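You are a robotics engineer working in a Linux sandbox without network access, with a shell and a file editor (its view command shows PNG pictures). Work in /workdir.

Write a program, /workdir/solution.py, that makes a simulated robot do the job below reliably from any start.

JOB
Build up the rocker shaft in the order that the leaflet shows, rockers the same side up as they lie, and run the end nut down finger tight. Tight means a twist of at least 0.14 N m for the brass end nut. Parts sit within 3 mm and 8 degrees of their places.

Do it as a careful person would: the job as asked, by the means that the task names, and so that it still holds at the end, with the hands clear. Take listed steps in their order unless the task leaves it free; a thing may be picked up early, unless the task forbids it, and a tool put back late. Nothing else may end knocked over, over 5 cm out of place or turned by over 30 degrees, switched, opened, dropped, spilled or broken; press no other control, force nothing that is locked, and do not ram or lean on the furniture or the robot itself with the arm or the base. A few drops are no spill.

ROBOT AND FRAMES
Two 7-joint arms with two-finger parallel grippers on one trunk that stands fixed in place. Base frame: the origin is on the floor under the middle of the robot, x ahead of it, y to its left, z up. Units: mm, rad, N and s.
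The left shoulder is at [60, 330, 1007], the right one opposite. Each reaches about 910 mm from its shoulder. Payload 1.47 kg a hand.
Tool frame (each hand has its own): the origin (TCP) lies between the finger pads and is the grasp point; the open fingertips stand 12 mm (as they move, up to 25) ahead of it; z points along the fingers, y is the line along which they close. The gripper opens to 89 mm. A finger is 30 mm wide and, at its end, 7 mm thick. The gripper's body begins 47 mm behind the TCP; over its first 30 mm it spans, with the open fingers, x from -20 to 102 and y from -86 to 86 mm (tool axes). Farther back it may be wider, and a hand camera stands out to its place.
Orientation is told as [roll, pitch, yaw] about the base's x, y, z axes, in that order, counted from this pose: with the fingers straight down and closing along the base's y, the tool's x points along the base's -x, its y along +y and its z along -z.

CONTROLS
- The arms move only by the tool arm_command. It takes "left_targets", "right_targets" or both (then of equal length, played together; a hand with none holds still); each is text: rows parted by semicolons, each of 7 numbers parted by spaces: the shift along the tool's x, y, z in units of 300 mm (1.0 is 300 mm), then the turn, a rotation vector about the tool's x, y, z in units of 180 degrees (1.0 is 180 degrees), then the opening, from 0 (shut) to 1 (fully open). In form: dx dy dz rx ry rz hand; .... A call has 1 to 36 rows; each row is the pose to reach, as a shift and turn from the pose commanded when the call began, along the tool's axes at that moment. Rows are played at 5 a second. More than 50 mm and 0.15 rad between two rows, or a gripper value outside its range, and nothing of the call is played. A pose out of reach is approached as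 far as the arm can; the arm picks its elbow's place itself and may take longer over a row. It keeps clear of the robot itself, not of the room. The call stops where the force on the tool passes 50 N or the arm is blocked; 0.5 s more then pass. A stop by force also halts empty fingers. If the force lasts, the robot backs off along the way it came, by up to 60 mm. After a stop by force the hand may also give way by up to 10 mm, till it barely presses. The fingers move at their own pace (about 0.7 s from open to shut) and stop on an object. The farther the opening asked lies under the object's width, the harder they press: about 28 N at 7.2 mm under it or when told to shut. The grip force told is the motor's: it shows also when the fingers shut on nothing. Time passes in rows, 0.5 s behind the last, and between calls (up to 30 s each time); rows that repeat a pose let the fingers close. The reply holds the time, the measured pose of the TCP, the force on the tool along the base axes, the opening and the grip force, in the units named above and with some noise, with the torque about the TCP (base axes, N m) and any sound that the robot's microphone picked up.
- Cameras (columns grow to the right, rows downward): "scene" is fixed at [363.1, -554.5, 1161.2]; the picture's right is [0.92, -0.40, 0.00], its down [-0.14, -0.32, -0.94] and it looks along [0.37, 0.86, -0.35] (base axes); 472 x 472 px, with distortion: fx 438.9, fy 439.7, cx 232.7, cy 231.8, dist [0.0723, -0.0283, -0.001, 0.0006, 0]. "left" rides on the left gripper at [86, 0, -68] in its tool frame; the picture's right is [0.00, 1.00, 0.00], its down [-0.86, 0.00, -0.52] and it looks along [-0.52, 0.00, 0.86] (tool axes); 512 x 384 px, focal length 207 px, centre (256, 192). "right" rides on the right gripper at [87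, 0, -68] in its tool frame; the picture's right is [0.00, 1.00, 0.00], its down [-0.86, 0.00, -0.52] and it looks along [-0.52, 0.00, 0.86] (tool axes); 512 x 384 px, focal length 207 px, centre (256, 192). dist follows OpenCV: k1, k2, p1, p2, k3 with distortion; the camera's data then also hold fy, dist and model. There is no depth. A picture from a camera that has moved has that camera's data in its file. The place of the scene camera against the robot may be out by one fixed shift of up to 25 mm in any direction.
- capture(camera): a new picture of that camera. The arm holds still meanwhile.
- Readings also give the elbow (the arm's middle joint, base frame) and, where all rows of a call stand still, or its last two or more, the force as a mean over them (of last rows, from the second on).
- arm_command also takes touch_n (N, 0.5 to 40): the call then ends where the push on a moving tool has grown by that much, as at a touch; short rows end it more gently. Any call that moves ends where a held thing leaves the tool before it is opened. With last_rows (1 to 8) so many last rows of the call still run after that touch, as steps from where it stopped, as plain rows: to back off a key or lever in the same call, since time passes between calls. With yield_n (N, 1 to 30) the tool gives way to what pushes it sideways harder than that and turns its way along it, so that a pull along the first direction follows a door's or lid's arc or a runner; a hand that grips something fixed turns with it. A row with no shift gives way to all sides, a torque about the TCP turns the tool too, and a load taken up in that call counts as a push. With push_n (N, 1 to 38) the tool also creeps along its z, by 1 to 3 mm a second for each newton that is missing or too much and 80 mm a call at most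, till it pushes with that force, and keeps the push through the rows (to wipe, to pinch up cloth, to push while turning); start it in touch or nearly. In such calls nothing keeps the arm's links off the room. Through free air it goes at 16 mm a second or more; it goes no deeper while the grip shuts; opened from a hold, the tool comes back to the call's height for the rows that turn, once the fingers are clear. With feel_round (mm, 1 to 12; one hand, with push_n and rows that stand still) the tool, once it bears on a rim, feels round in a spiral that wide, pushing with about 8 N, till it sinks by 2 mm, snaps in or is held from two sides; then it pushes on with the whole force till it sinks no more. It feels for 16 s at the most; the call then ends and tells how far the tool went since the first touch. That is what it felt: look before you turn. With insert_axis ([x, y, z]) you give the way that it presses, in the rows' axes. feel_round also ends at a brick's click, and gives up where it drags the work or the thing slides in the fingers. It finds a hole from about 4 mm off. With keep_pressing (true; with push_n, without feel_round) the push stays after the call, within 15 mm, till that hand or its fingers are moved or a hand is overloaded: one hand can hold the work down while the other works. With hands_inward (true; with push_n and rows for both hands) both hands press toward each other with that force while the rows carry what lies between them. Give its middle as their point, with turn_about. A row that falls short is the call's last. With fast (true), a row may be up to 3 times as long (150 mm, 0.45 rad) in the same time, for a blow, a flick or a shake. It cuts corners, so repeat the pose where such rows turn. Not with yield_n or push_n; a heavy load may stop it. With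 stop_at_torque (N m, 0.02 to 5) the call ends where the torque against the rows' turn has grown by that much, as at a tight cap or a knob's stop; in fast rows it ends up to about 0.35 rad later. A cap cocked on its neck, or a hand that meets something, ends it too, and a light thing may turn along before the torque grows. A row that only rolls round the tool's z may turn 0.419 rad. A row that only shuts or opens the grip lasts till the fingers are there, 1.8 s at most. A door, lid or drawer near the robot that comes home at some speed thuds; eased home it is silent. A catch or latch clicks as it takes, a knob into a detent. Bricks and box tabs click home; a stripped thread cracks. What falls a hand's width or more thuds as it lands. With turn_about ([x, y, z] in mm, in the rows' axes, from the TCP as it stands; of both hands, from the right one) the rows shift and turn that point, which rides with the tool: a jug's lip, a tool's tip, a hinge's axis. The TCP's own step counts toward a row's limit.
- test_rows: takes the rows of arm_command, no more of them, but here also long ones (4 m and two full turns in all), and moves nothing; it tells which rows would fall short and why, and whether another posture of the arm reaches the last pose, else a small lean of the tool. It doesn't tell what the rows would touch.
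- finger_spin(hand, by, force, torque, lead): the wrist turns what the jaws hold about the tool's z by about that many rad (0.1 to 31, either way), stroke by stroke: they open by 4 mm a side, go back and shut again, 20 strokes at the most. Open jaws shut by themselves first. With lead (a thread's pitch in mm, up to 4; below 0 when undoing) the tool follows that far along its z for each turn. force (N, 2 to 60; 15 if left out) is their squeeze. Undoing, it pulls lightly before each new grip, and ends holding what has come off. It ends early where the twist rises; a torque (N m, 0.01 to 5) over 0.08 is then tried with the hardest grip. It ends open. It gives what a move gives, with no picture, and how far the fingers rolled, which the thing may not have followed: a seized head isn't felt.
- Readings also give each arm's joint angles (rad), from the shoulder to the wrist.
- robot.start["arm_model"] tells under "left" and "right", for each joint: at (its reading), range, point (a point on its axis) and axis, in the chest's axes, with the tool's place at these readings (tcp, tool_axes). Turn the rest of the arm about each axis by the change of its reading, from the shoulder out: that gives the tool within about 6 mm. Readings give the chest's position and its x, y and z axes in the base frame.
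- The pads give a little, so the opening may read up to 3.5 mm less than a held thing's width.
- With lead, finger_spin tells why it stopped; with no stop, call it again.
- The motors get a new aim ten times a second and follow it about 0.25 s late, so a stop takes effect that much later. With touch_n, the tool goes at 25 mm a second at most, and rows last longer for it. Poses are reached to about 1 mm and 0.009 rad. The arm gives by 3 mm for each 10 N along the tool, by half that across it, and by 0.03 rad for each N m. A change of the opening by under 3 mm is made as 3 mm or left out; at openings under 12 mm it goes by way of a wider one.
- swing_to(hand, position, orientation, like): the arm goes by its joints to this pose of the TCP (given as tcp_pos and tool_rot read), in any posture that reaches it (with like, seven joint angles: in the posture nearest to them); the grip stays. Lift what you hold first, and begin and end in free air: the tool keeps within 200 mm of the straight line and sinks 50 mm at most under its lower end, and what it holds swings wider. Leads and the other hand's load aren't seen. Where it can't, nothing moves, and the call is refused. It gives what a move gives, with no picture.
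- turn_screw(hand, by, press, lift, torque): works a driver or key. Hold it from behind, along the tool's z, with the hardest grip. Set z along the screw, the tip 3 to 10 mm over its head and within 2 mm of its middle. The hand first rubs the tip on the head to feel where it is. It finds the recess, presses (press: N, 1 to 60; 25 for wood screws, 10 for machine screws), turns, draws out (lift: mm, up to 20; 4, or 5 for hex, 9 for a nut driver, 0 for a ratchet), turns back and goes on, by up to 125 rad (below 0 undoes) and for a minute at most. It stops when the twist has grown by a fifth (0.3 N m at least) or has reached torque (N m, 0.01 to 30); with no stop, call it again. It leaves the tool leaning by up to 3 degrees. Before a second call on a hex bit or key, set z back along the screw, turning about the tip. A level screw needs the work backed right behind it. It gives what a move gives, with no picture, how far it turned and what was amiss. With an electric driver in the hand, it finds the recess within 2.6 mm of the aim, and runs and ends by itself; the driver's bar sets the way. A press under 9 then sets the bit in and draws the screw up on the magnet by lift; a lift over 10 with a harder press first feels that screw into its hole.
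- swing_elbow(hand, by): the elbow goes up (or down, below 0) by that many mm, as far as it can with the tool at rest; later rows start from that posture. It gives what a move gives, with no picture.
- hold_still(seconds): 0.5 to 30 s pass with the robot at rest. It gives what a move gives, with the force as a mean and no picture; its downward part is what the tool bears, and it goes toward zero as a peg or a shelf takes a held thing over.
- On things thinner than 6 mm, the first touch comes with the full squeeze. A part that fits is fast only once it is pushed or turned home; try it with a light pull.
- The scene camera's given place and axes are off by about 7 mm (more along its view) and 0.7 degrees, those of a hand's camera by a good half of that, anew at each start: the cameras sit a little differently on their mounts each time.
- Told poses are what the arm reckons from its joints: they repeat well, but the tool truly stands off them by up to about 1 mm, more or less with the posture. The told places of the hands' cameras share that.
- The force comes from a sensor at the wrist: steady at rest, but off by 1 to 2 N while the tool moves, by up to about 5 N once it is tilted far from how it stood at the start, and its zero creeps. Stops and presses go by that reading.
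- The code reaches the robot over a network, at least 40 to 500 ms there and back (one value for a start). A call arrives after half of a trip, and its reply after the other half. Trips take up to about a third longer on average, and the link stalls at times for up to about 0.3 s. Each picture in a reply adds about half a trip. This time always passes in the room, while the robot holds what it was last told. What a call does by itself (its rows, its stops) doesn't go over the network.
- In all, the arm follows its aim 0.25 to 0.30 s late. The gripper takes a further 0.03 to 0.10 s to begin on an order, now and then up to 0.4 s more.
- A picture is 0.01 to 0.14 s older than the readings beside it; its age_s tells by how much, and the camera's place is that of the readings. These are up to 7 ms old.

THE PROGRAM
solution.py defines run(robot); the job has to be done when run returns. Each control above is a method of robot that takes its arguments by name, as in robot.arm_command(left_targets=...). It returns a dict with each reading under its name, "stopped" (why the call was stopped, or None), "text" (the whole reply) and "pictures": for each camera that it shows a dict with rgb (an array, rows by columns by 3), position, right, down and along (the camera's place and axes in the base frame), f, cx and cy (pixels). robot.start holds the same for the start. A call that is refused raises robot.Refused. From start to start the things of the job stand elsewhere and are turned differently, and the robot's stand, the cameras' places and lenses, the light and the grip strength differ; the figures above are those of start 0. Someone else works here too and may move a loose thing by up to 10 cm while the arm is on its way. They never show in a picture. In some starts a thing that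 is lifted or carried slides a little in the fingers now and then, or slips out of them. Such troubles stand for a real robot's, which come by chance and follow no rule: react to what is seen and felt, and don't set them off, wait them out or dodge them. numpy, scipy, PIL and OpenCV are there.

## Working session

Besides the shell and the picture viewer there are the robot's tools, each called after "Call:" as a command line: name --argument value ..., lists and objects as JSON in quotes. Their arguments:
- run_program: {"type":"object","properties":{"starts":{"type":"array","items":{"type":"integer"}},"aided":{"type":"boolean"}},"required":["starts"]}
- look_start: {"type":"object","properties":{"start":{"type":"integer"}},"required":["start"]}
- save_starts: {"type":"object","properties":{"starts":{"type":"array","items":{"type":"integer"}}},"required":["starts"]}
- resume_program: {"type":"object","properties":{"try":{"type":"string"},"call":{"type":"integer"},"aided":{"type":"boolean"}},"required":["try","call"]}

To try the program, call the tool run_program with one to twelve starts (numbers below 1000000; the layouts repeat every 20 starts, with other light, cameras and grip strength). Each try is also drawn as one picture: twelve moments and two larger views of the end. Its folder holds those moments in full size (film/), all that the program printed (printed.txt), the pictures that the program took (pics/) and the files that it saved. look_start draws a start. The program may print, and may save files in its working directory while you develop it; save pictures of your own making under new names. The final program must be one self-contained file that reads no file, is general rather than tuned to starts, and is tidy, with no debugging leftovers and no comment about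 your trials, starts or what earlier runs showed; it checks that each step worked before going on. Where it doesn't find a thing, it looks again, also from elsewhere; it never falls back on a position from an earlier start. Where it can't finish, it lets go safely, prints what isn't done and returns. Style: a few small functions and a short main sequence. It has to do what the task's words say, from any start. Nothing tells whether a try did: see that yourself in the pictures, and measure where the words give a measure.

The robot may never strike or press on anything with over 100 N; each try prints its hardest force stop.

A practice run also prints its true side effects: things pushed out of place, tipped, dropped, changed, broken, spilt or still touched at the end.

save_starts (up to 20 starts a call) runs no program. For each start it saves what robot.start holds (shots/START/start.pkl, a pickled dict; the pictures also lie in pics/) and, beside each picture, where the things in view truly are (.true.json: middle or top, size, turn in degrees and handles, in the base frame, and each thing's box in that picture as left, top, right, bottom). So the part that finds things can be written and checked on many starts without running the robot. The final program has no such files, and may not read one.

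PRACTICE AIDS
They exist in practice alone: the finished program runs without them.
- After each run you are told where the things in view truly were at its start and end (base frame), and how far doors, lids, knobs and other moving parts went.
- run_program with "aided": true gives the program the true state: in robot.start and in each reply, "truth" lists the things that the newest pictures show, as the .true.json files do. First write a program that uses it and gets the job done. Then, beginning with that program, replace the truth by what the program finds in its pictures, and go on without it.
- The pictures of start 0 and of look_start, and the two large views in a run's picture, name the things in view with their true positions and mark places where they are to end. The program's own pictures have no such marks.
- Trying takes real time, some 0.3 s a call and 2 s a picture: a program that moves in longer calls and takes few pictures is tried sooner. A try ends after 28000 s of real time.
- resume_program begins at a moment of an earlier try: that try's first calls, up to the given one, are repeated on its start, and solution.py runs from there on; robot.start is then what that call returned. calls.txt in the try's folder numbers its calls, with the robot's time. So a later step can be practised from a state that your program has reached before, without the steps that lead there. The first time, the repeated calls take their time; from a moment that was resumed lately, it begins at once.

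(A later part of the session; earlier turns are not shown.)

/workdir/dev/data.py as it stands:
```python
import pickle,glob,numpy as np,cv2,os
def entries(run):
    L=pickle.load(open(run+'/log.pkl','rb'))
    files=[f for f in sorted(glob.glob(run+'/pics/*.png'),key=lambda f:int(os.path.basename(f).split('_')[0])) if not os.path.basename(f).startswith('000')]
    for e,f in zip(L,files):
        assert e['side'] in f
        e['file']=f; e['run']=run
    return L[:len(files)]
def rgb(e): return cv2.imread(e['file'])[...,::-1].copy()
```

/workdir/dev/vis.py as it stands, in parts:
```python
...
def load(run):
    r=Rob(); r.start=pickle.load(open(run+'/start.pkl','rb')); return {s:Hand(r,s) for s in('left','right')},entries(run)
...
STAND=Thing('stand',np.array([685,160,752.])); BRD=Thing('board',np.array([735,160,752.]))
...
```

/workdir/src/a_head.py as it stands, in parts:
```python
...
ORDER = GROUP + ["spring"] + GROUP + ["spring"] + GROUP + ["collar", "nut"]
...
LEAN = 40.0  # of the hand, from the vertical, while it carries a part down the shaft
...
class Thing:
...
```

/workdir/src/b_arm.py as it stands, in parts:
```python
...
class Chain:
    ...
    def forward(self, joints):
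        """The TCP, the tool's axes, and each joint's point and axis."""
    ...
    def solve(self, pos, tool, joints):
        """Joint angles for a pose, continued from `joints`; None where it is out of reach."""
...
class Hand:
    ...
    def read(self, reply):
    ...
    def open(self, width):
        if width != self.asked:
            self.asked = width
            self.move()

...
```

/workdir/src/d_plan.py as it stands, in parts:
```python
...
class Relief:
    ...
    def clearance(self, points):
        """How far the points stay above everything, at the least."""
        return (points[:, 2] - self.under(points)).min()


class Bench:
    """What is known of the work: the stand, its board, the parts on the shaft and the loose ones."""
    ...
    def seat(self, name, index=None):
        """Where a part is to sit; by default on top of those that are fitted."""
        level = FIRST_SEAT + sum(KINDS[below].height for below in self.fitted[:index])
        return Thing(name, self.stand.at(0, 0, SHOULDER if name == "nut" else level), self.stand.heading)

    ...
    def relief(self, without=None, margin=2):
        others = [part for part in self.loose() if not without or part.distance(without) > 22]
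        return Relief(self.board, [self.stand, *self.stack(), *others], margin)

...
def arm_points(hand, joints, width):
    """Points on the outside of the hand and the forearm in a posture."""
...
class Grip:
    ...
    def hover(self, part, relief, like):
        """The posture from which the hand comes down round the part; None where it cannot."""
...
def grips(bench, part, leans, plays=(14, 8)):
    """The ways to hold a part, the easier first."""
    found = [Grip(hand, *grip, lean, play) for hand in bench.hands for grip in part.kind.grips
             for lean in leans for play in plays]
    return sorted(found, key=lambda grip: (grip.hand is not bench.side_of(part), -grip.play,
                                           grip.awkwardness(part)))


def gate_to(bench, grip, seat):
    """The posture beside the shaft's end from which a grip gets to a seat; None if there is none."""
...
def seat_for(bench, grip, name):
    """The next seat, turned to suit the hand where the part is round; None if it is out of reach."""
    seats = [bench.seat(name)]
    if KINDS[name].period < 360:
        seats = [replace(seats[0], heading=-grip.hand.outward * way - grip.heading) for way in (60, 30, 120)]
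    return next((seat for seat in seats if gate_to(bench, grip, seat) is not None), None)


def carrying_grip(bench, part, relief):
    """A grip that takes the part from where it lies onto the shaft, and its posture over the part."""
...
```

```bash
cd /workdir; cat > dev/w1.py <<'EOF'
exec(open('dev/vis.py').read())
hands,L=load('runs/023_start37'); h=hands['left']
b=Bench(list(hands.values()),STAND,BRD); b.fitted=ORDER[:9]
part=Thing('pedestal',np.array([790.5,309.1,752]),-5.4); b.seen=[part]
rel=b.relief(part)
for g in grips(b,part,[LEAN]):
    hv=g.hover(part,rel,g.hand.rest); seat=seat_for(b,g,'pedestal')
    print(g.hand.side,g.heading,g.play,hv,seat and gate_to(b,g,seat))
g,hv=carrying_grip(b,part,rel); gate=gate_to(b,g,b.seat('pedestal'))
print(hv,gate,h.chain.forward(gate)[0])
b.seen=[]
for j in (hv,gate):
    pos,axes=h.chain.forward(j)[:2]
    for by in (0,40,80,120,170,200,250): print(by,h.chain.solve(np.array([pos[0]-by,pos[1],752+305]),axes,j))
rel=b.relief(margin=2)
for j in np.linspace(hv,gate,12):
    print(h.chain.forward(j)[0],rel.clearance(arm_points(h,j,29)))
EOF
python dev/w1.py
```

```text
left -90 14 None [-0.24  0.56  0.11  1.16  0.63  1.54  1.37]
left 0 14 [ 0.13  0.65 -0.07  1.72  0.53  0.09  2.62] [ 0.36 -0.21  0.01  2.27 -0.53  0.47 -2.38]
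left -155 14 None None
left 180 14 None None
left 90 14 None None
left 155 14 None None
left -90 8 None [-0.24  0.56  0.11  1.16  0.63  1.54  1.37]
left 0 8 [ 0.13  0.65 -0.07  1.72  0.53  0.09  2.62] [ 0.36 -0.21  0.01  2.27 -0.53  0.47 -2.38]
left -155 8 None None
left 180 8 None None
left 90 8 None None
left 155 8 None None
right 90 14 None None
right 0 14 None [ 0.98  0.48 -0.1   1.36 -0.62  0.93 -1.96]
right 155 14 None None
right 180 14 None None
right -155 14 None None
right -90 14 None None
right 90 8 None None
right 0 8 None [ 0.98  0.48 -0.1   1.36 -0.62  0.93 -1.96]
right 155 8 None None
right 180 8 None None
right -155 8 None None
right -90 8 None None
[-0.24  0.67  0.26  1.73 -0.47  0.08 -2.87] [ 0.36 -0.21  0.01  2.27 -0.53  0.47 -2.38] [ 568.    160.   1056.38]
0 None
40 None
80 None
120 None
170 None
200 [ 0.68 -0.33 -0.63  2.36 -0.37  0.37 -2.93]
250 [ 0.46 -0.49 -0.42  2.51 -0.36  0.4  -2.93]
0 [ 0.36 -0.21  0.01  2.27 -0.53  0.47 -2.38]
40 [ 0.39 -0.34  0.01  2.38 -0.54  0.5  -2.34]
80 [ 0.43 -0.47  0.02  2.49 -0.55  0.54 -2.3 ]
120 [ 0.48 -0.6   0.03  2.58 -0.55  0.61 -2.26]
170 [ 0.58 -0.78  0.04  2.67 -0.55  0.73 -2.2 ]
200 [ 0.66 -0.88  0.04  2.72 -0.55  0.82 -2.16]
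250 [ 0.84 -1.04  0.06  2.77 -0.56  1.01 -2.05]
[783.53 309.76 872.38] 91.43297111121649
[770.44 286.64 892.95] 111.6562880472294
[755.54 265.49 913.19] 131.60216862700486
[739.01 246.29 932.99] 1.4843163342242178
[721.   229.06 952.21] -48.33085283994353
[701.68 213.76 970.7 ] -29.761589837565452
[681.22 200.37 988.28] -46.095208841479916
[ 659.78  188.85 1004.77] -31.86749236785397
[ 637.55  179.14 1020.  ] 51.0466184088466
[ 614.71  171.17 1033.78] 241.1023758234935
[ 591.47  164.83 1045.96] 264.60236790985437
[ 568.    160.   1056.38] 285.0747852565246
```

```bash
cd /workdir; grep -h "^FOUND pedestal \[7[89]" runs/017*/printed.txt runs/019*/printed.txt runs/020*/printed.txt runs/023*/printed.txt | awk '{print $(NF-4), $(NF-3), $(NF-2)}' | sort | uniq -c; grep -A9 "^FOUND pedestal \[7[89]" runs/019_start18/printed.txt | cut -c1-170; grep -B3 -A3 "heard: thud" runs/023_*/printed.txt | cut -c1-230
```

```text
     24 0 40.0 14
FOUND pedestal [790.41874142 310.00708238 750.62805176] -5.0000000000000115 0.6728566884994507 0 40.0 14 (0.0, 0.0)
   #235 t481 add_part>fetch>pick_up>close_on l arm_c p[783.4, 310.1, 816.4] w43.6 F[0.5, -0.9, -1.0] q[-0.2, 0.8, 0.2, 1.7, -0.7, -0.0, -2.7]  
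   #236 t484 add_part>fetch>pick_up>close_on l arm_c p[783.4, 310.1, 781.5] w43.6 F[0.4, -0.5, -0.8] q[-0.2, 0.9, 0.1, 1.7, -0.7, -0.1, -2.6]  
   #237 t485 add_part>fetch>pick_up>close_on>open l arm_c p[783.6, 311.1, 781.0] w28.8 F[0.8, 0.2, -0.1] q[-0.2, 0.9, 0.1, 1.7, -0.7, -0.1, -2.6]  
   #238 t487 add_part>fetch>pick_up l arm_c p[783.0, 311.3, 871.6] w28.8 F[0.4, -0.3, -1.6] q[-0.3, 0.7, 0.3, 1.7, -0.7, 0.1, -2.7]  
the left arm found no free way; trying again
   #239 t490 add_part>empty_hands>lay_down>travel>swing l swing p[694.4, 300.4, 871.7] w28.8 F[0.4, -0.5, -1.9] q[0.0, 0.4, -0.1, 2.1, -0.8, -0.1, -2.4]  
   #240 t491 add_part>empty_hands>lay_down l arm_c p[695.1, 300.7, 811.1] w28.8 F[0.8, -0.2, -2.3] q[0.3, 0.6, -0.4, 2.1, -0.8, -0.3, -2.3]  
   #241 t494 add_part>empty_hands>lay_down l arm_c p[695.1, 301.2, 781.0] w28.8 F[0.2, -0.1, -0.6] q[0.3, 0.7, -0.4, 2.0, -0.7, -0.3, -2.3] stopped in row 12 (left hand):
   #242 t496 add_part>empty_hands>lay_down>let_go>open l arm_c p[694.2, 300.8, 781.0] w43.6 F[0.5, -0.4, -0.8] q[0.3, 0.7, -0.4, 2.0, -0.7, -0.3, -2.3]  
runs/023_start3/printed.txt-   #166 t294 add_part>fetch>pick_up>close_on l arm_c p[700.1, 310.7, 780.5] w62.4 F[0.1, 0.0, 0.4] q[-0.3, 0.9, 0.1, 1.3, 0.7, 1.1, 1.1]  
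runs/023_start3/printed.txt-   #167 t296 add_part>fetch>pick_up>close_on>open l arm_c p[700.2, 310.8, 780.7] w48.8 F[0.5, 0.0, 0.4] q[-0.3, 0.9, 0.1, 1.3, 0.7, 1.1, 1.1]  
runs/023_start3/printed.txt-   #168 t297 add_part>fetch>pick_up l arm_c p[700.2, 311.1, 870.0] w48.8 F[0.0, 0.1, -1.0] q[-0.3, 0.8, 0.1, 1.3, 0.6, 1.2, 1.2]  
runs/023_start3/printed.txt:   #169 t299 add_part>bring_over_shaft>travel><genexpr>>swing l swing p[678.7, 277.5, 1052.7] w0.0 F[0.1, 0.2, 0.2] q[-0.3, 0.5, 0.1, 1.2, 0.6, 1.5, 1.4] stopped (left hand): the held thing left the too
runs/023_start3/printed.txt-   #170 t300 add_part>bring_over_shaft>travel><genexpr>>swing l swing p[675.3, 275.6, 1056.2] w0.0 F[0.3, 0.0, 0.0] q[-0.3, 0.6, 0.1, 1.2, 0.6, 1.5, 1.4]  
runs/023_start3/printed.txt-   #171 t301 add_part>bring_over_shaft>travel><genexpr>>swing l swing p[675.3, 275.6, 1054.0] w0.0 F[0.3, 0.0, 0.4] q[-0.3, 0.6, 0.1, 1.2, 0.6, 1.5, 1.4]  
runs/023_start3/printed.txt-the pedestal slipped in the fingers; trying again
--
runs/023_start30/printed.txt-   #109 t242 add_part>fetch>pick_up>close_on r arm_c p[618.3, -110.7, 780.6] w42.5 F[0.1, 0.3, 0.3] q[0.1, 0.6, 0.2, 1.9, 1.1, 0.5, 1.1]  
runs/023_start30/printed.txt-   #110 t243 add_part>fetch>pick_up>close_on>open r arm_c p[618.1, -110.7, 780.7] w27.5 F[-0.2, 0.4, 0.2] q[0.1, 0.6, 0.2, 1.9, 1.1, 0.5, 1.1]  
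runs/023_start30/printed.txt-   #111 t245 add_part>fetch>pick_up r arm_c p[617.6, -111.1, 870.5] w27.5 F[-0.1, 0.4, -1.0] q[0.1, 0.4, 0.2, 2.0, 1.0, 0.7, 1.3]  
runs/023_start30/printed.txt:   #112 t247 add_part>bring_over_shaft>travel><genexpr>>swing r swing p[639.2, -59.9, 928.3] w0.0 F[1.0, 0.8, 3.3] q[0.2, 0.4, 0.2, 1.8, 0.9, 0.7, 1.5] stopped (right hand): the held thing left the too
runs/023_start30/printed.txt-   #113 t248 add_part>bring_over_shaft>travel><genexpr>>swing r swing p[641.6, 48.9, 1055.6] w0.0 F[0.0, 0.4, -0.1] q[0.4, 0.4, 0.1, 1.5, 0.6, 0.8, 2.1]  
runs/023_start30/printed.txt-   #114 t250 add_part>bring_over_shaft>travel><genexpr>>swing r swing p[641.3, 49.1, 1054.5] w0.0 F[0.1, 0.5, -0.1] q[0.4, 0.4, 0.1, 1.5, 0.6, 0.8, 2.1]  
runs/023_start30/printed.txt-the blue rocker slipped in the fingers; trying again
```

```bash
cd /workdir; ls shots | tr '\n' ' '; ls shots/3 shots/3/pics; python - <<'EOF'
import json,glob
for f in sorted(glob.glob('shots/3/pics/*.true.json')):
    d=json.load(open(f)); d=d if isinstance(d,list) else d.get('things',d)
    print(f,[t for t in d if 'leaf' in t['name']])
EOF
```

```text
0 1 10 11 12 13 14 15 16 17 18 19 2 3 4 5 6 7 8 9 shots/3:
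pics
start.pkl

shots/3/pics:
000_left.json
000_left.png
000_left.true.json
000_right.json
000_right.png
000_right.true.json
000_scene.json
000_scene.png
000_scene.true.json
shots/3/pics/000_left.true.json []
shots/3/pics/000_right.true.json []
shots/3/pics/000_scene.true.json []
```

```bash
cd /workdir; python - <<'EOF'
import cv2,numpy as np,json
ims=[]
for s in range(20):
    c=json.load(open(f'shots/{s}/pics/000_scene.json')); im=cv2.imread(f'shots/{s}/pics/000_scene.png')
    im=cv2.resize(im,(300,300),interpolation=cv2.INTER_AREA); cv2.putText(im,str(s),(5,20),0,.7,(0,0,255),2); ims.append(im)
cv2.imwrite('v/scenes20.png',np.vstack([np.hstack(ims[i:i+5]) for i in range(0,20,5)]))
EOF
ls v | head -80 | tr '\n' ' '
```

```text
a.png b.png c.png layouts.txt leaf.png scenes0.png scenes1.png scenes20.png 
```

View /workdir/v/scenes20.png

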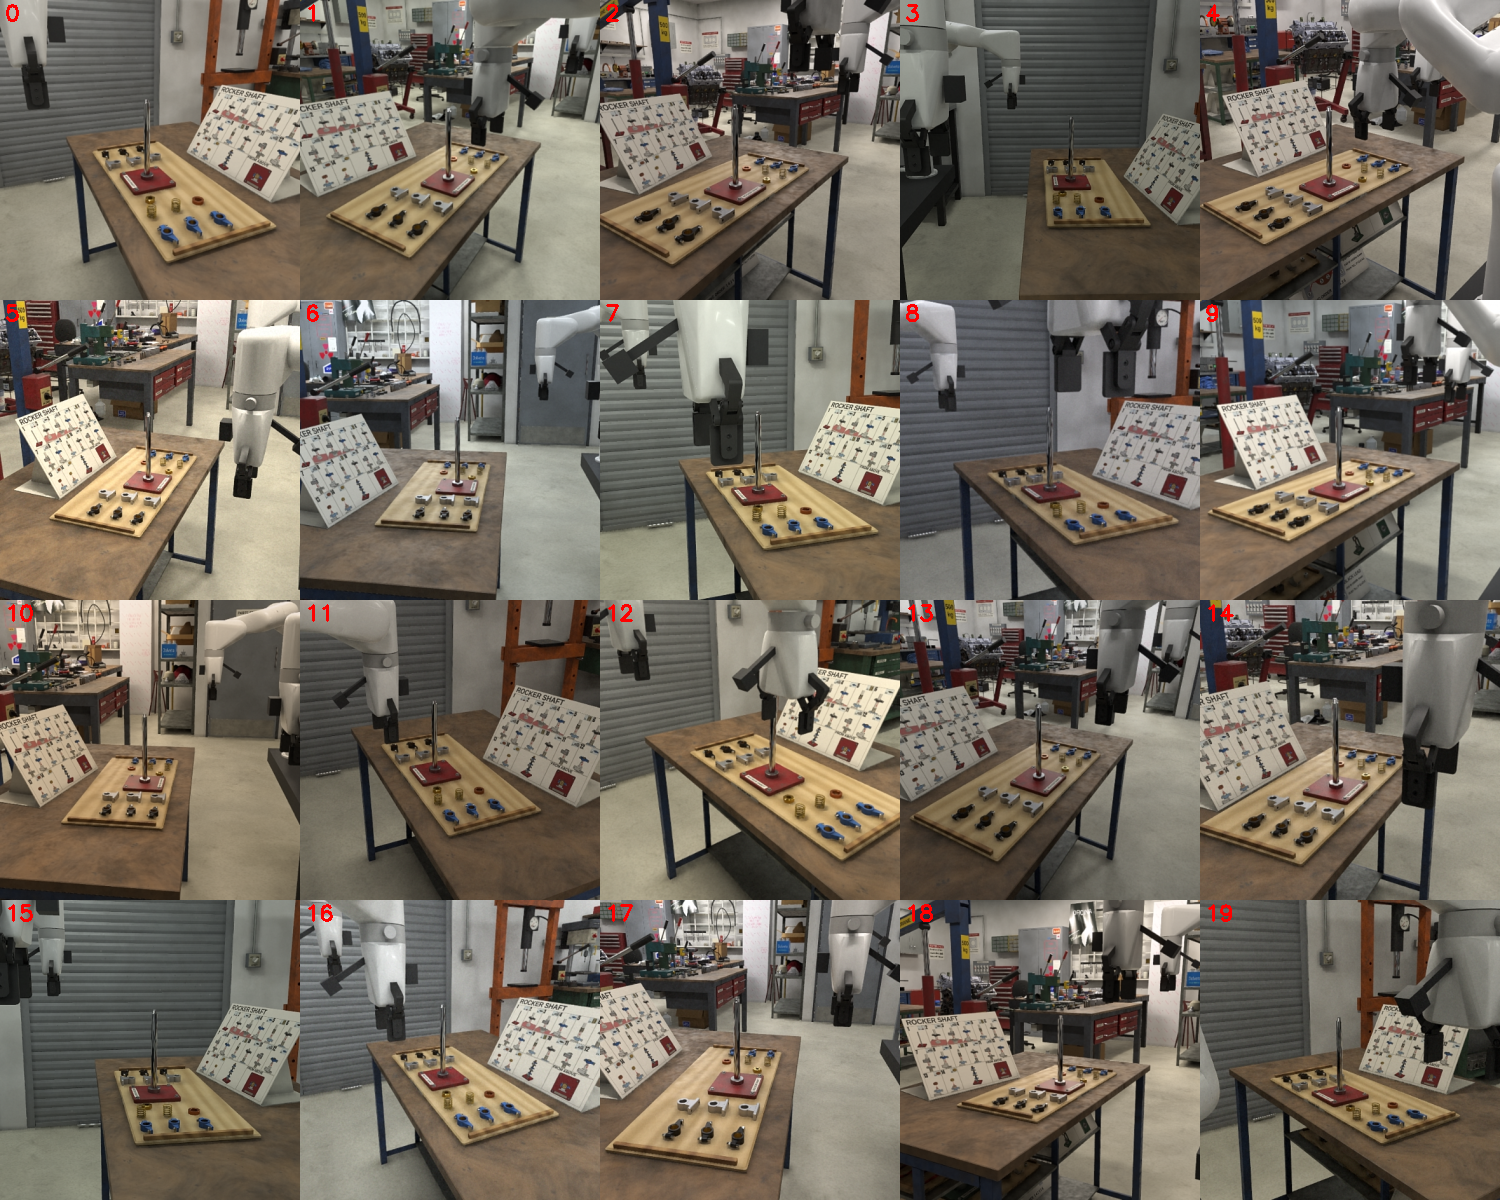

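View /workdir/v/leaf.png

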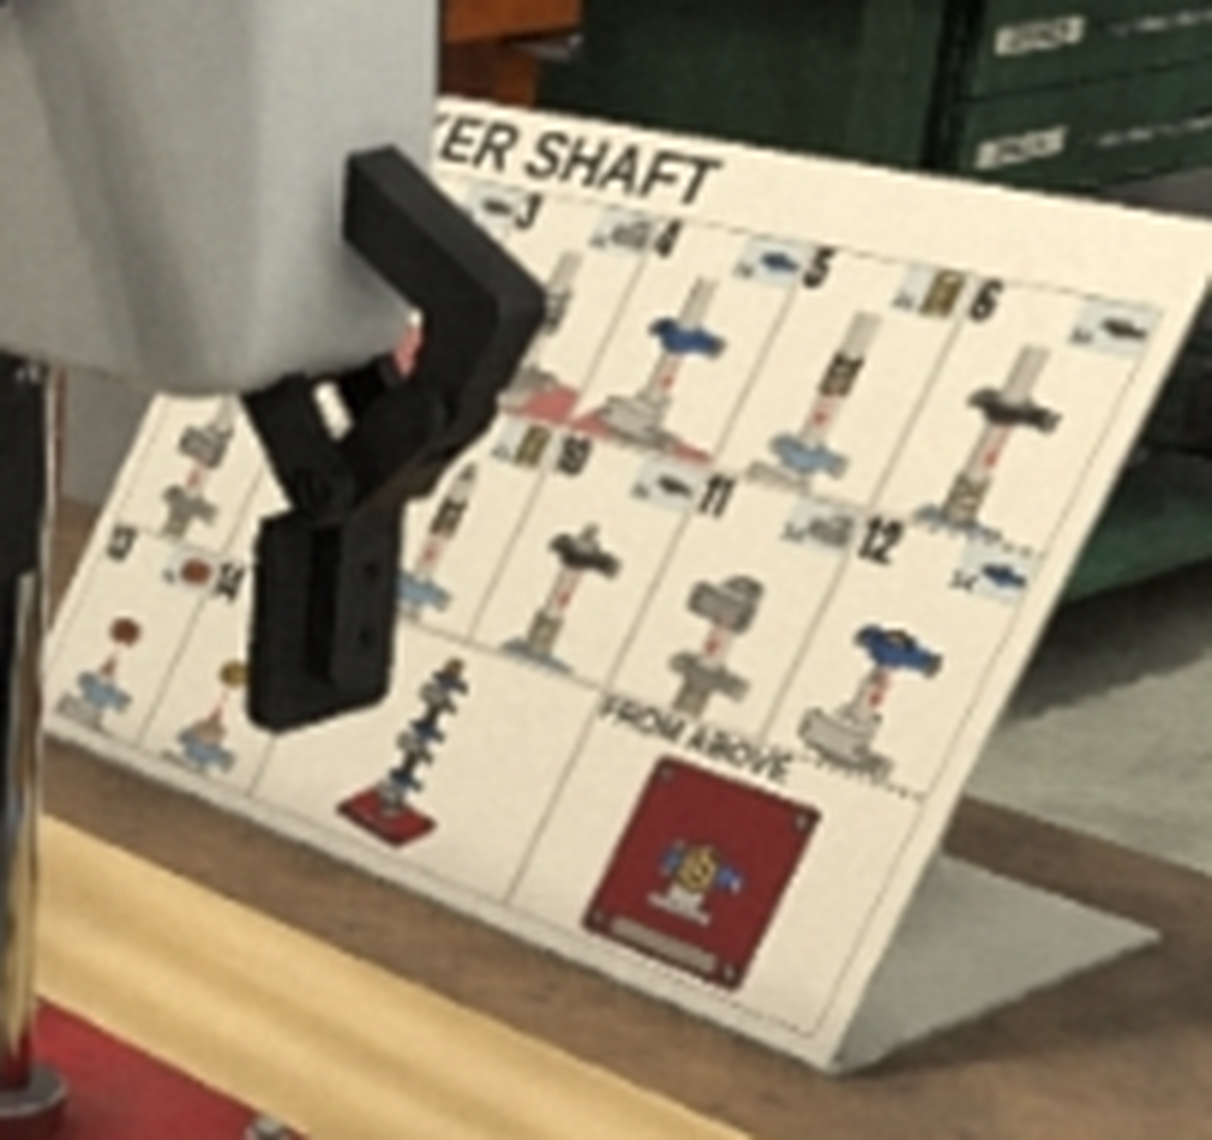

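```bash
cd /workdir; python - <<'EOF'
import cv2,numpy as np,json
ims=[]
for s in range(20):
    c=json.load(open(f'shots/{s}/pics/000_scene.json')); im=cv2.imread(f'shots/{s}/pics/000_scene.png')
    if s==0: print(c.keys())
    R=np.array([c['right'],c['down'],c['along']]); p=np.array(c['position'])
    u,v=np.meshgrid(np.linspace(420,-100,400),np.linspace(340,-20,280))
    P=np.dstack([925+v*np.sin(.5),u,740+v*np.cos(.5)])
    L=(P-p)@R.T; K=np.array([[c.get('f',c.get('fx')),0,c['cx']],[0,c.get('fy',c.get('f')),c['cy']],[0,0,1]])
    px=cv2.projectPoints(L.reshape(-1,3),np.zeros(3),np.zeros(3),K,np.array(c.get('dist',[0]*5),float))[0].reshape(280,400,2).astype(np.float32)
    o=cv2.remap(im,px,None,cv2.INTER_CUBIC); h=cv2.cvtColor(o,cv2.COLOR_BGR2HSV).astype(float); h[...,1]=np.clip(h[...,1]*1.6,0,255); h[...,2]=np.clip(h[...,2]*230/np.percentile(h[...,2],90),0,255)
    o=cv2.cvtColor(h.astype(np.uint8),cv2.COLOR_HSV2BGR); cv2.putText(o,str(s),(5,20),0,.7,(0,0,255),2); ims.append(o)
cv2.imwrite('v/leaf20.png',np.vstack([np.hstack(ims[i:i+4]) for i in range(0,20,4)]))
EOF
```

```text
dict_keys(['position', 'right', 'down', 'along', 'f', 'cx', 'cy', 'fy', 'dist', 'model', 'age_s'])
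```

View /workdir/v/leaf20.png

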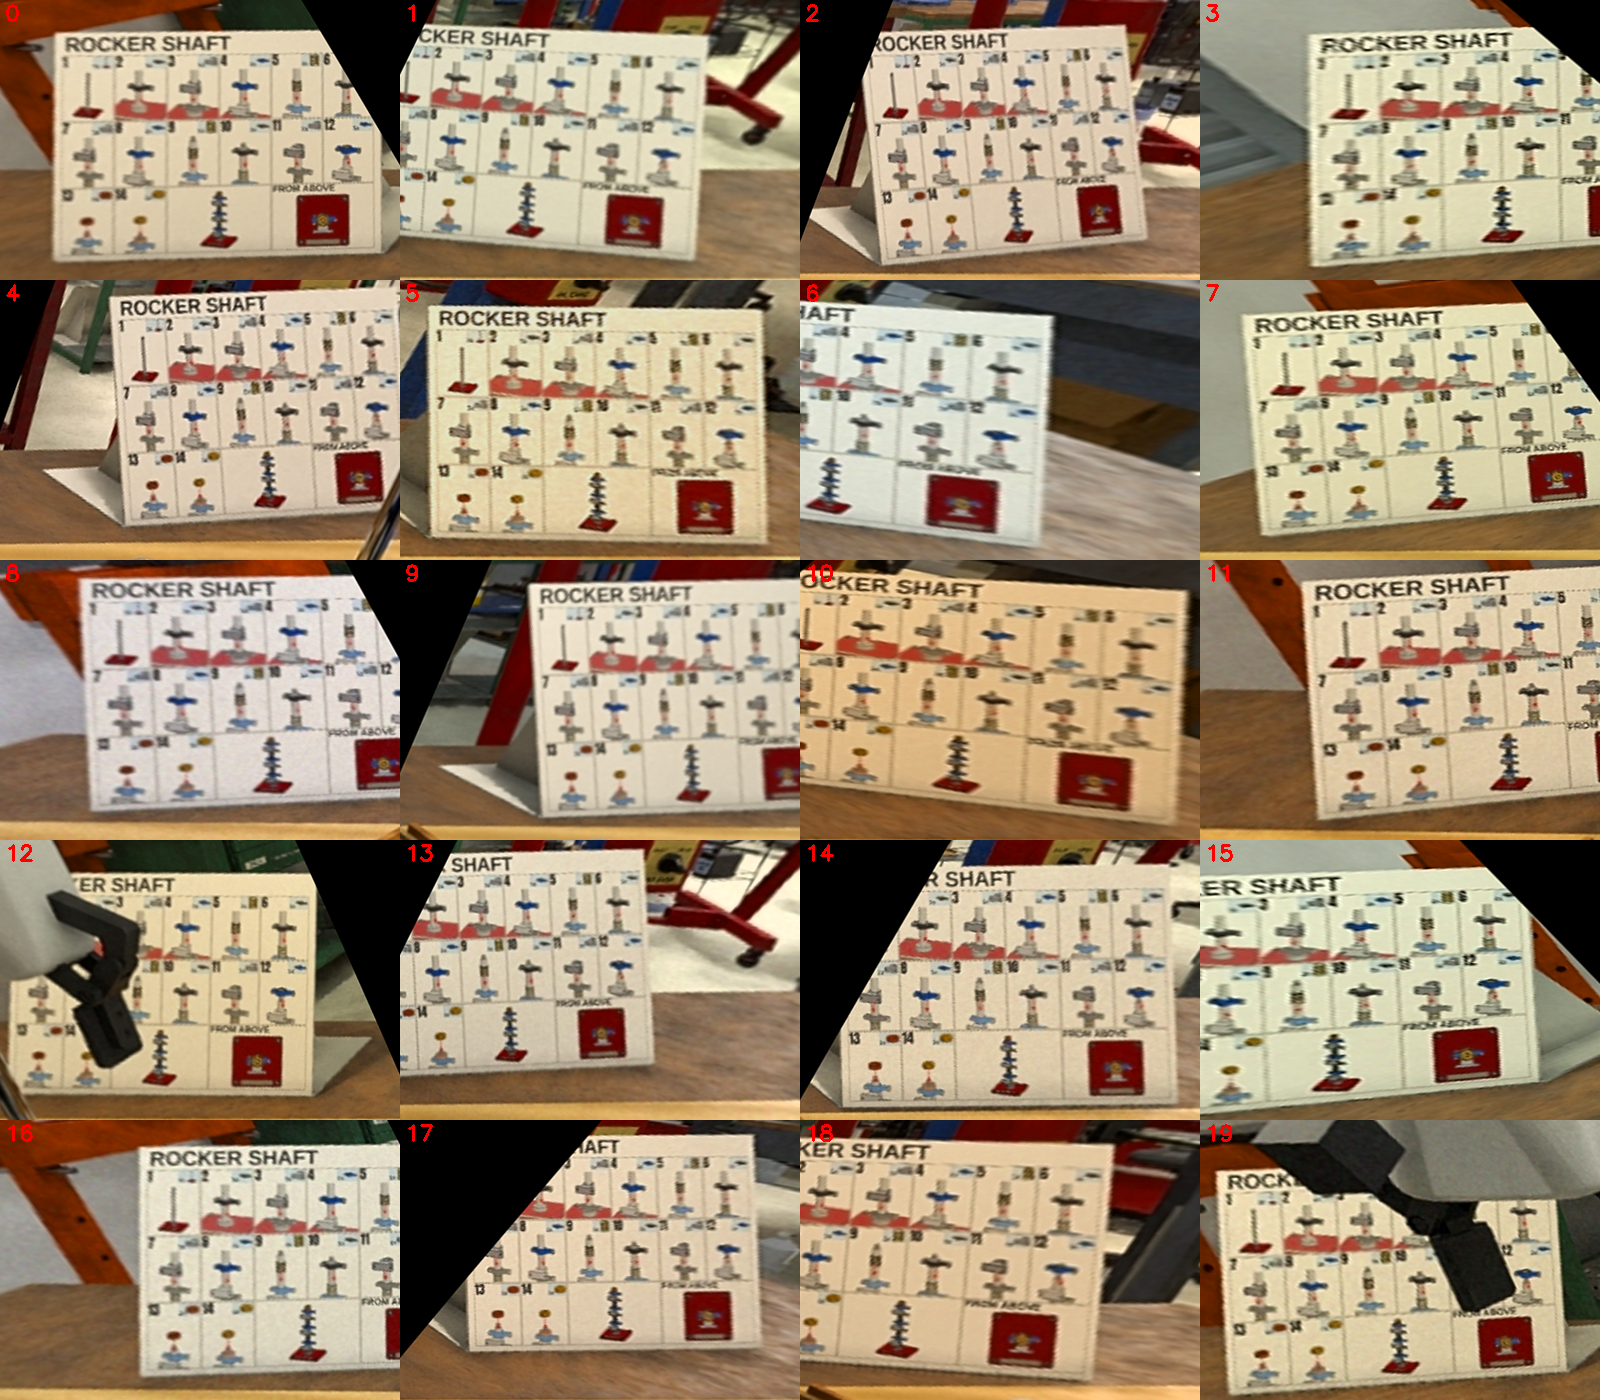

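```bash
cd /workdir; cat > dev/w2.py <<'EOF'
import pickle,glob,sys,numpy as np
rows=[]
for run in sorted(sum((glob.glob(a) for a in sys.argv[1:]),[])):
    txt=open(run+'/printed.txt').read()
    if 'is built up' not in txt: print(run,'NOT DONE'); continue
    L=pickle.load(open(run+'/log.pkl','rb')); T={}
    for e in L[-6:]:
        for t in e['truth'] or []:
            if t['centre'][2]>780 and abs(t['centre'][0]-685)<20 and abs(t['centre'][1]-160)<20: T[(t['name'][:3],round(t['centre'][2]/10))]=t
    s=[t for k,t in T.items() if k[0]=='roc']; y0=s[0]['yaw'] if s else -90
    r={k:(t['yaw']-y0,t['tilt']) for k,t in sorted(T.items(),key=lambda it:it[0][1]) if k[0] in('bla','blu','all')}
    print(run[5:].ljust(12),' '.join('%5.1f'%v[0] for v in r.values()),'| tilt %.1f'%max(t['tilt'] for t in T.values()),'| stand',s and (s[0]['centre'][:2],y0))
EOF
python dev/w2.py 'runs/017_*' 'runs/019_*' 'runs/023_*'
```

```text
runs/017_start0 NOT DONE
runs/017_start1 NOT DONE
runs/017_start2 NOT DONE
017_start4    -1.0   0.0  -1.0   0.0   0.0  -2.0  -2.0   0.0   0.0 | tilt 0.0 | stand ([686.0, 160.0], -90.0)
runs/017_start5 NOT DONE
runs/017_start6 NOT DONE
runs/019_start12 NOT DONE
019_start16    0.0   1.0  -1.0  -5.0   1.0  -1.0  -1.0   1.0  -1.0 | tilt 0.0 | stand ([685.0, 160.0], -90.0)
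019_start18    0.0   0.0  -1.0  -1.0   0.0  -1.0  -1.0   1.0  -1.0 | tilt 0.0 | stand ([685.0, 160.0], -90.0)
019_start19    0.0   0.0  -1.0  -1.0  -1.0   1.0   0.0  -1.0  -1.0 | tilt 0.0 | stand ([685.0, 160.0], -90.0)
019_start20    0.0   0.0   0.0  -4.0   0.0   0.0   0.0   0.0  -1.0 | tilt 0.0 | stand ([685.0, 160.0], -90.0)
019_start21    0.0   1.0  -1.0  -1.0   1.0  -1.0  -2.0   1.0  -1.0 | tilt 0.0 | stand ([685.0, 160.0], -90.0)
019_start22    0.0   1.0  -1.0   0.0   0.0   0.0   0.0   0.0  -1.0 | tilt 0.0 | stand ([685.0, 159.0], -90.0)
runs/019_start24 NOT DONE
019_start25   -2.0   1.0   0.0  -1.0   1.0   0.0  -2.0   1.0   0.0 | tilt 0.0 | stand ([685.0, 160.0], -90.0)
runs/019_start26 NOT DONE
runs/019_start27 NOT DONE
019_start3    -1.0   1.0  -1.0  -1.0   1.0  -1.0   0.0  -1.0   8.0 | tilt 0.0 | stand ([685.0, 160.0], -90.0)
023_start12   -3.0   1.0  -2.0  -3.0   0.0  -1.0  -1.0   1.0   0.0 | tilt 0.0 | stand ([685.0, 160.0], -90.0)
023_start24   -1.0   1.0  -1.0  -1.0   1.0  -2.0  -2.0   0.0  -2.0 | tilt 180.0 | stand ([686.0, 160.0], -90.0)
023_start28   -1.0   1.0   1.0  -3.0   1.0  -1.0  -2.0   0.0   4.0 | tilt 0.0 | stand ([686.0, 159.0], -90.0)
023_start29   -1.0   1.0   1.0  -1.0   0.0  -1.0   0.0   1.0   1.0 | tilt 0.0 | stand ([685.0, 160.0], -90.0)
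023_start3    -3.0   0.0  -2.0  -1.0  -1.0  -1.0  -1.0   0.0  -1.0 | tilt 0.0 | stand ([685.0, 159.0], -90.0)
023_start30   -1.0   1.0  -1.0  -1.0   1.0  -2.0  -1.0   0.0  -2.0 | tilt 0.0 | stand ([685.0, 159.0], -90.0)
023_start31   -1.0   0.0  -2.0  -2.0  -1.0  -2.0  -1.0   0.0  -3.0 | tilt 0.0 | stand ([685.0, 160.0], -90.0)
023_start33   -1.0   1.0  -2.0  -2.0   0.0  -2.0  -1.0   1.0  -2.0 | tilt 0.0 | stand ([686.0, 160.0], -90.0)
023_start34   -2.0   1.0  -2.0  -5.0   0.0   1.0  -4.0   0.0   0.0 | tilt 0.0 | stand ([686.0, 160.0], -90.0)
023_start35   -2.0   0.0  -3.0   0.0  -1.0  -2.0  -3.0   0.0  -2.0 | tilt 0.0 | stand ([685.0, 160.0], -90.0)
023_start36   -2.0   0.0  -1.0  -2.0   0.0   0.0  -2.0  -1.0  -3.0 | tilt 0.0 | stand ([685.0, 160.0], -90.0)
023_start37   -1.0   0.0   0.0  -3.0   2.0  -1.0  -4.0  -1.0  -1.0 | tilt 0.0 | stand ([684.0, 159.0], -90.0)
```

```bash
cd /workdir; cat dev/v5.py; python dev/v5.py runs/019_start3 runs/023_start28 runs/023_start34 2>&1 | tail -60 | cut -c1-170
```

```text
# truth timeline of stacked parts' yaw
exec(open('dev/vis.py').read())
for run in sorted(sum((glob.glob(a) for a in sys.argv[1:]),[])):
    prev={}; out=[]
    for e in entries(run):
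        for t in e['truth'] or []:
            if t['name'][:3] in('bla','blu','all') and np.hypot(t['centre'][0]-685,t['centre'][1]-160)<14 and t['centre'][2]<1000:
                k=round(t['centre'][2]/6); k=min(prev,key=lambda z:abs(z-t['centre'][2])) if any(abs(z-t['centre'][2])<4 for z in prev) else t['centre'][2]
                y=t['yaw']+90
                if k in prev and abs(prev[k]-y)>=2: out.append('%s@%d %d>%d #%d %s'%(t['name'][:3],k,prev[k],y,e['n'],e['who'].split('>')[-1]))
                elif k not in prev and abs(y)>=3: out.append('%s@%d first %d #%d'%(t['name'][:3],k,y,e['n']))
                prev[k]=y
    print(run[-11:],out)
/019_start3 ['blu@986 -1>7 #271 inspect']
023_start28 ['bla@786 first -6 #45', 'bla@786 -7>-1 #72 release', 'bla@868 first -3 #159', 'bla@950 first -6 #239', 'bla@950 -6>-2 #253 release', 'blu@986 0>4 #373 releas
023_start34 ['bla@868 first -5 #143', 'bla@950 first -4 #222']
```

```bash
cd /workdir; tail -42 runs/023_start28/printed.txt | cut -c1-260 | sed 's/q\[[^]]*\]//'; cat dev/v6.py; python dev/v6.py runs/023_start28 300,380 blu,bro,bra | cut -c1-250
```

```text
   #344 t638 ake_aim>look_at_shaft>look_down_on>go>travel><genexpr>>swing l swing p[580.1, 189.4, 1052.9] w62.8 F[0.8, 0.3, -0.1]   
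   #345 t640 add_part>fetch>take_aim>look_at_shaft>look_down_on>open l arm_c p[580.1, 189.3, 1052.8] w46.0 F[0.8, 0.4, 0.0]   
   #346 t641 add_part>fetch>take_aim>look_at_shaft>look_down_on l arm_c p[662.7, 167.5, 1106.4] w46.0 F[0.6, 0.4, -0.2]   
   #347 add_part>fetch>take_aim>look_at_shaft>look_down_on picture
   #348 t644 add_part>fetch>take_aim>look_at_shaft>back_off l arm_c p[613.3, 252.1, 1106.9] w46.0 F[0.4, 0.1, -0.2]   
AIM [ 0.3 -0.3  0. ] 0.6610163450241089
   #349 t646 add_part>fetch>look_closely>go>travel><genexpr>>swing l swing p[604.7, 43.6, 1057.0] w46.0 F[0.7, 0.3, 0.2]   
   #350 t648 add_part>fetch>look_closely>go>travel><genexpr>>swing l swing p[645.0, 44.8, 868.5] w46.0 F[0.6, 0.2, 0.1]   
   #351 t649 add_part>fetch>look_closely>open l arm_c p[645.1, 44.8, 868.5] w40.0 F[0.5, 0.1, 0.1]   
   #352 add_part>fetch>look_closely picture
FOUND nut [646.70453119  44.92090913 751.95318604] 57.8 0.6806461811065674 -120 0 14 (0.0, 0.0)
   #353 t650 add_part>fetch>pick_up>close_on l arm_c p[646.2, 44.9, 813.4] w40.0 F[0.1, 0.2, -0.2]   
   #354 t653 add_part>fetch>pick_up>close_on l arm_c p[646.4, 44.6, 778.6] w40.0 F[0.5, 0.1, 0.1]   
   #355 t654 add_part>fetch>pick_up>close_on>open l arm_c p[646.5, 44.6, 778.6] w26.0 F[0.7, 0.3, 0.1]   
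   #356 t655 add_part>fetch>pick_up l arm_c p[646.1, 44.5, 867.6] w26.0 F[0.6, -0.1, -0.9]   
   #357 t658 add_part>fit_nut>bring_over_shaft>travel><genexpr>>swing l swing p[566.6, 43.9, 1056.2] w26.0 F[0.2, 0.2, -1.0]   
   #358 t660 add_part>fit_nut>bring_over_shaft>travel><genexpr>>swing l swing p[581.4, 186.9, 1052.3] w26.0 F[0.2, -0.2, -0.7]   
   #359 add_part>fit_nut>bring_over_shaft picture
   #360 t662 add_part>fit_nut>bring_over_shaft l arm_c p[687.9, 158.1, 1053.3] w26.0 F[0.3, 0.2, -0.5]   
   #361 t664 add_part>fit_nut>run_down l arm_c p[687.0, 158.9, 1041.3] w26.0 F[-0.8, 0.4, -3.1]  stopped in row 9 (left hand): the force on the tool changed by as much as was asked; the commanded pose now lies on the row's 
TOUCH [-0.53627094 -0.4826811   8.70001215]
   #362 t696 add_part>fit_nut>run_down>screw l finge p[686.3, 160.0, 1042.3] w39.2 F[0.1, 0.1, 0.0]   
SPIN rolled 10.001 False 6.312449271953193 [-1.23627094  0.6173189   9.70001215] 39.2
   #363 t697 add_part>fit_nut>run_down l arm_c p[688.0, 159.2, 1039.7] w39.2 F[0.7, 0.1, 0.1]   
   #364 t736 add_part>fit_nut>run_down>screw l finge p[686.1, 159.9, 1036.0] w39.2 F[0.8, 0.1, -0.3]   
SPIN rolled 10.001 False 3.924886393160125 [-1.43627094  0.5173189   3.40001215] 39.2
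   #365 t737 add_part>fit_nut>run_down l arm_c p[687.6, 159.2, 1037.2] w39.2 F[0.3, 0.3, -0.2]   
   #366 t776 add_part>fit_nut>run_down>screw l finge p[685.2, 159.3, 1034.9] w39.2 F[0.8, 0.2, 0.0]   
SPIN rolled 10.001 False 1.5373235143670572 [-2.33627094 -0.0826811   2.30001215] 39.2
   #367 t777 add_part>fit_nut>run_down l arm_c p[688.0, 159.4, 1033.9] w39.2 F[1.1, 0.4, -0.3]   
   #368 t825 add_part>fit_nut>run_down>screw l finge p[685.9, 159.7, 1031.9] w39.2 F[0.8, 0.2, -0.4]   
SPIN rolled 10.001 False -0.8502393644260109 [-1.63627094  0.3173189  -0.69998785] 39.2
   #369 t826 add_part>fit_nut>run_down l arm_c p[687.4, 159.3, 1032.4] w39.2 F[0.7, 0.3, -0.3]   
   #370 t842 add_part>fit_nut>run_down>screw l finge p[686.8, 160.1, 1032.1] w39.2 F[0.6, 0.2, -0.3]  the twist at the wrist rose to the torque asked for 
SPIN rolled 1.92 True -1.3086056005306694 [-0.73627094  0.7173189  -0.49998785] 39.2
   #371 t843 add_part>fit_nut>release>open l arm_c p[686.8, 160.1, 1032.1] w39.2 F[0.7, 0.3, -0.2]   
   #372 t845 add_part>fit_nut>release l arm_c p[685.1, 161.0, 1062.3] w39.2 F[0.8, 0.1, -0.5]   
   #373 add_part>fit_nut>release picture
   #374 t847 add_part>fit_nut>release>back_off l arm_c p[592.3, 121.2, 1061.5] w39.2 F[1.0, 0.4, -0.3]   
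The rocker shaft is built up and its nut is tight.
   #375 t853 withdraw>park>travel><genexpr>>swing l swing p[419.9, 299.6, 1037.0] w39.2 F[1.1, 0.4, 0.0]   
end t 853.3                                                                                                                                                                                                                                                         
exec(open('dev/vis.py').read())
run=sys.argv[1]; ns=eval(sys.argv[2]); names=sys.argv[3].split(',')
for e in entries(run):
    if ns[0]<=e['n']<=ns[1]:
        print(e['n'],e['who'][-25:],e['side'][0],e['read'][e['side']+'_tcp_pos'],[(t['name'][:5],[int(c) for c in t['centre']],int(t['yaw']),t['tilt']) for t in e['truth'] if t['name'][:3] in names and (len(sys.argv)<5 or t['centre'][2]>float(sys.argv[4]))])
302 add_part>bring_over_shaft r [643.2, 50.7, 1056.6] [('blue ', [647, 52, 1034], -92, 0), ('blue ', [687, 155, 904], -91, 0), ('blue ', [687, 155, 822], -89, 0), ('bronz', [765, -10, 757], -90, 0), ('brass', [645, 45, 758], -90, 0)]
308 add_part>release r [684.1, 153.1, 1098.4] [('blue ', [687, 155, 986], -90, 0), ('blue ', [687, 155, 904], -91, 0), ('blue ', [687, 155, 822], -89, 0), ('bronz', [765, -10, 757], -90, 0), ('brass', [645, 45, 758], -90, 0)]
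312 art>fetch>look_for>survey r [666.5, -87.0, 1000.5] [('blue ', [687, 155, 986], -90, 0), ('blue ', [687, 155, 904], -91, 0), ('blue ', [687, 155, 822], -89, 0), ('bronz', [765, -10, 757], -90, 0), ('brass', [645, 45, 758], -90, 0)]
315 d_part>fetch>look_closely r [761.5, -15.9, 872.1] [('blue ', [687, 155, 986], -90, 0), ('blue ', [687, 155, 904], -91, 0), ('blue ', [687, 155, 822], -89, 0), ('bronz', [765, -10, 757], -90, 0), ('brass', [645, 45, 758], -90, 0)]
323 art>fetch>look_for>survey r [601.1, -46.9, 991.1] [('blue ', [687, 155, 986], -90, 0), ('blue ', [687, 155, 904], -91, 0), ('blue ', [687, 155, 822], -89, 0), ('bronz', [817, -2, 757], -101, 0), ('brass', [645, 45, 758], -90, 0)]
326 d_part>fetch>look_closely r [811.8, -7.7, 871.4] [('blue ', [687, 155, 986], -90, 0), ('blue ', [687, 155, 904], -91, 0), ('blue ', [687, 155, 822], -89, 0), ('bronz', [817, -2, 757], -101, 0), ('brass', [645, 45, 758], -90, 0)]
332 add_part>bring_over_shaft r [628.4, 58.8, 1056.0] [('blue ', [687, 155, 986], -90, 0), ('blue ', [687, 155, 904], -91, 0), ('blue ', [687, 155, 822], -89, 0), ('bronz', [632, 65, 1032], -100, 0), ('brass', [645, 45, 758], -90, 0)]
338 add_part>release r [681.8, 153.7, 1113.1] [('blue ', [687, 155, 986], -90, 0), ('blue ', [687, 155, 904], -91, 0), ('blue ', [687, 155, 822], -89, 0), ('bronz', [686, 159, 999], -100, 0), ('brass', [645, 45, 758], -90, 0)]
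342 art>fetch>look_for>survey r [666.3, -87.0, 999.9] [('blue ', [687, 155, 986], -90, 0), ('blue ', [687, 155, 904], -91, 0), ('blue ', [687, 155, 822], -89, 0), ('bronz', [686, 159, 999], -100, 0), ('brass', [645, 45, 758], -90, 0)]
347 ook_at_shaft>look_down_on l [662.7, 167.5, 1106.4] [('blue ', [687, 155, 986], -90, 0), ('blue ', [687, 155, 904], -91, 0), ('blue ', [687, 155, 822], -89, 0), ('bronz', [686, 159, 999], -100, 0), ('brass', [645, 45, 758], -90, 0)]
352 d_part>fetch>look_closely l [645.1, 44.8, 868.5] [('blue ', [687, 155, 986], -90, 0), ('blue ', [687, 155, 904], -91, 0), ('blue ', [687, 155, 822], -89, 0), ('bronz', [686, 159, 999], -100, 0), ('brass', [645, 45, 758], -90, 0)]
359 >fit_nut>bring_over_shaft l [581.4, 186.9, 1052.3] [('blue ', [687, 155, 986], -90, 0), ('blue ', [687, 155, 904], -91, 0), ('blue ', [687, 155, 822], -89, 0), ('bronz', [686, 159, 999], -100, 0), ('brass', [580, 187, 1032], -91, 0)]
373 add_part>fit_nut>release l [685.1, 161.0, 1062.3] [('blue ', [687, 155, 986], -86, 0), ('blue ', [687, 155, 904], -91, 0), ('blue ', [688, 155, 822], -89, 0), ('bronz', [686, 160, 999], -95, 0), ('brass', [686, 159, 1012], -24, 0)]
```

```bash
cd /workdir; for f in $(ls runs/*/printed.txt); do grep -q "CHAOS\|STATE spoilt" $f || grep -H "left the too" $f; done | awk '{print substr($1,6,12), $4, $7,$8,$9}' | sed 's/add_part>//; s/travel><genexpr>>//' | column -t | head -70
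```

```text
bash: column: command not found
```

```bash
cd /workdir; for f in $(ls runs/*/printed.txt); do grep -q "CHAOS\|STATE spoilt" $f || grep -H "left the too" $f; done | awk '{print substr($1,6,12), $4, $7,$8,$9}' | sed 's/add_part>//; s/travel><genexpr>>//' | head -70
```

```text
004_start12/ 661.6 -> [ 661.3
006_start3/p 619.3 -> [ 618.8
006_start3/p [0, dt 3.0 [
006_start3/p 767.3 -> [ 766.9
006_start3/p [0, dt 1.8 [
007_start12/ 620.3 -> [ 620.3
007_start12/ [0, dt 1.2 [
007_start12/ 689.2 -> [ 689.
007_start12/ [0, dt 8.3 [
007_start12/ 624.4 -> [ 625.2
007_start12/ [0, dt 9.1 [
007_start12/ 630.8 -> [ 631.
007_start12/ [0, dt 6.9 [
007_start3/p -15.8 [764.1 -15.9 850.6]
007_start3/p [0, dt 9.4 [
013_start3/p persist>bring_over_shaft>travel>swing p[653.6, 276.0, 1049.5]
019_start12/ fetch>pick_up p[617.6, -111.9, 872.5]
019_start12/ bring_over_shaft>travel>swing p[641.6, -64.4, 929.1]
019_start12/ fetch>pick_up p[696.6, 313.9, 869.6]
019_start12/ bring_over_shaft>travel>swing p[674.7, 278.3, 1057.2]
019_start16/ fetch>pick_up p[617.8, -111.7, 867.8]
019_start24/ bring_over_shaft p[679.6, 181.3, 1055.9]
023_start24/ fetch>pick_up p[646.1, 45.5, 851.2]
023_start24/ fetch>pick_up p[646.9, 46.4, 868.6]
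023_start3/p bring_over_shaft>swing p[678.7, 277.5, 1052.7]
023_start30/ bring_over_shaft>swing p[639.2, -59.9, 928.3]
023_start30/ fetch>pick_up p[686.9, 412.8, 869.0]
023_start35/ fetch>pick_up p[701.3, 310.9, 871.6]
023_start36/ fetch>pick_up p[687.9, 415.5, 870.0]
```

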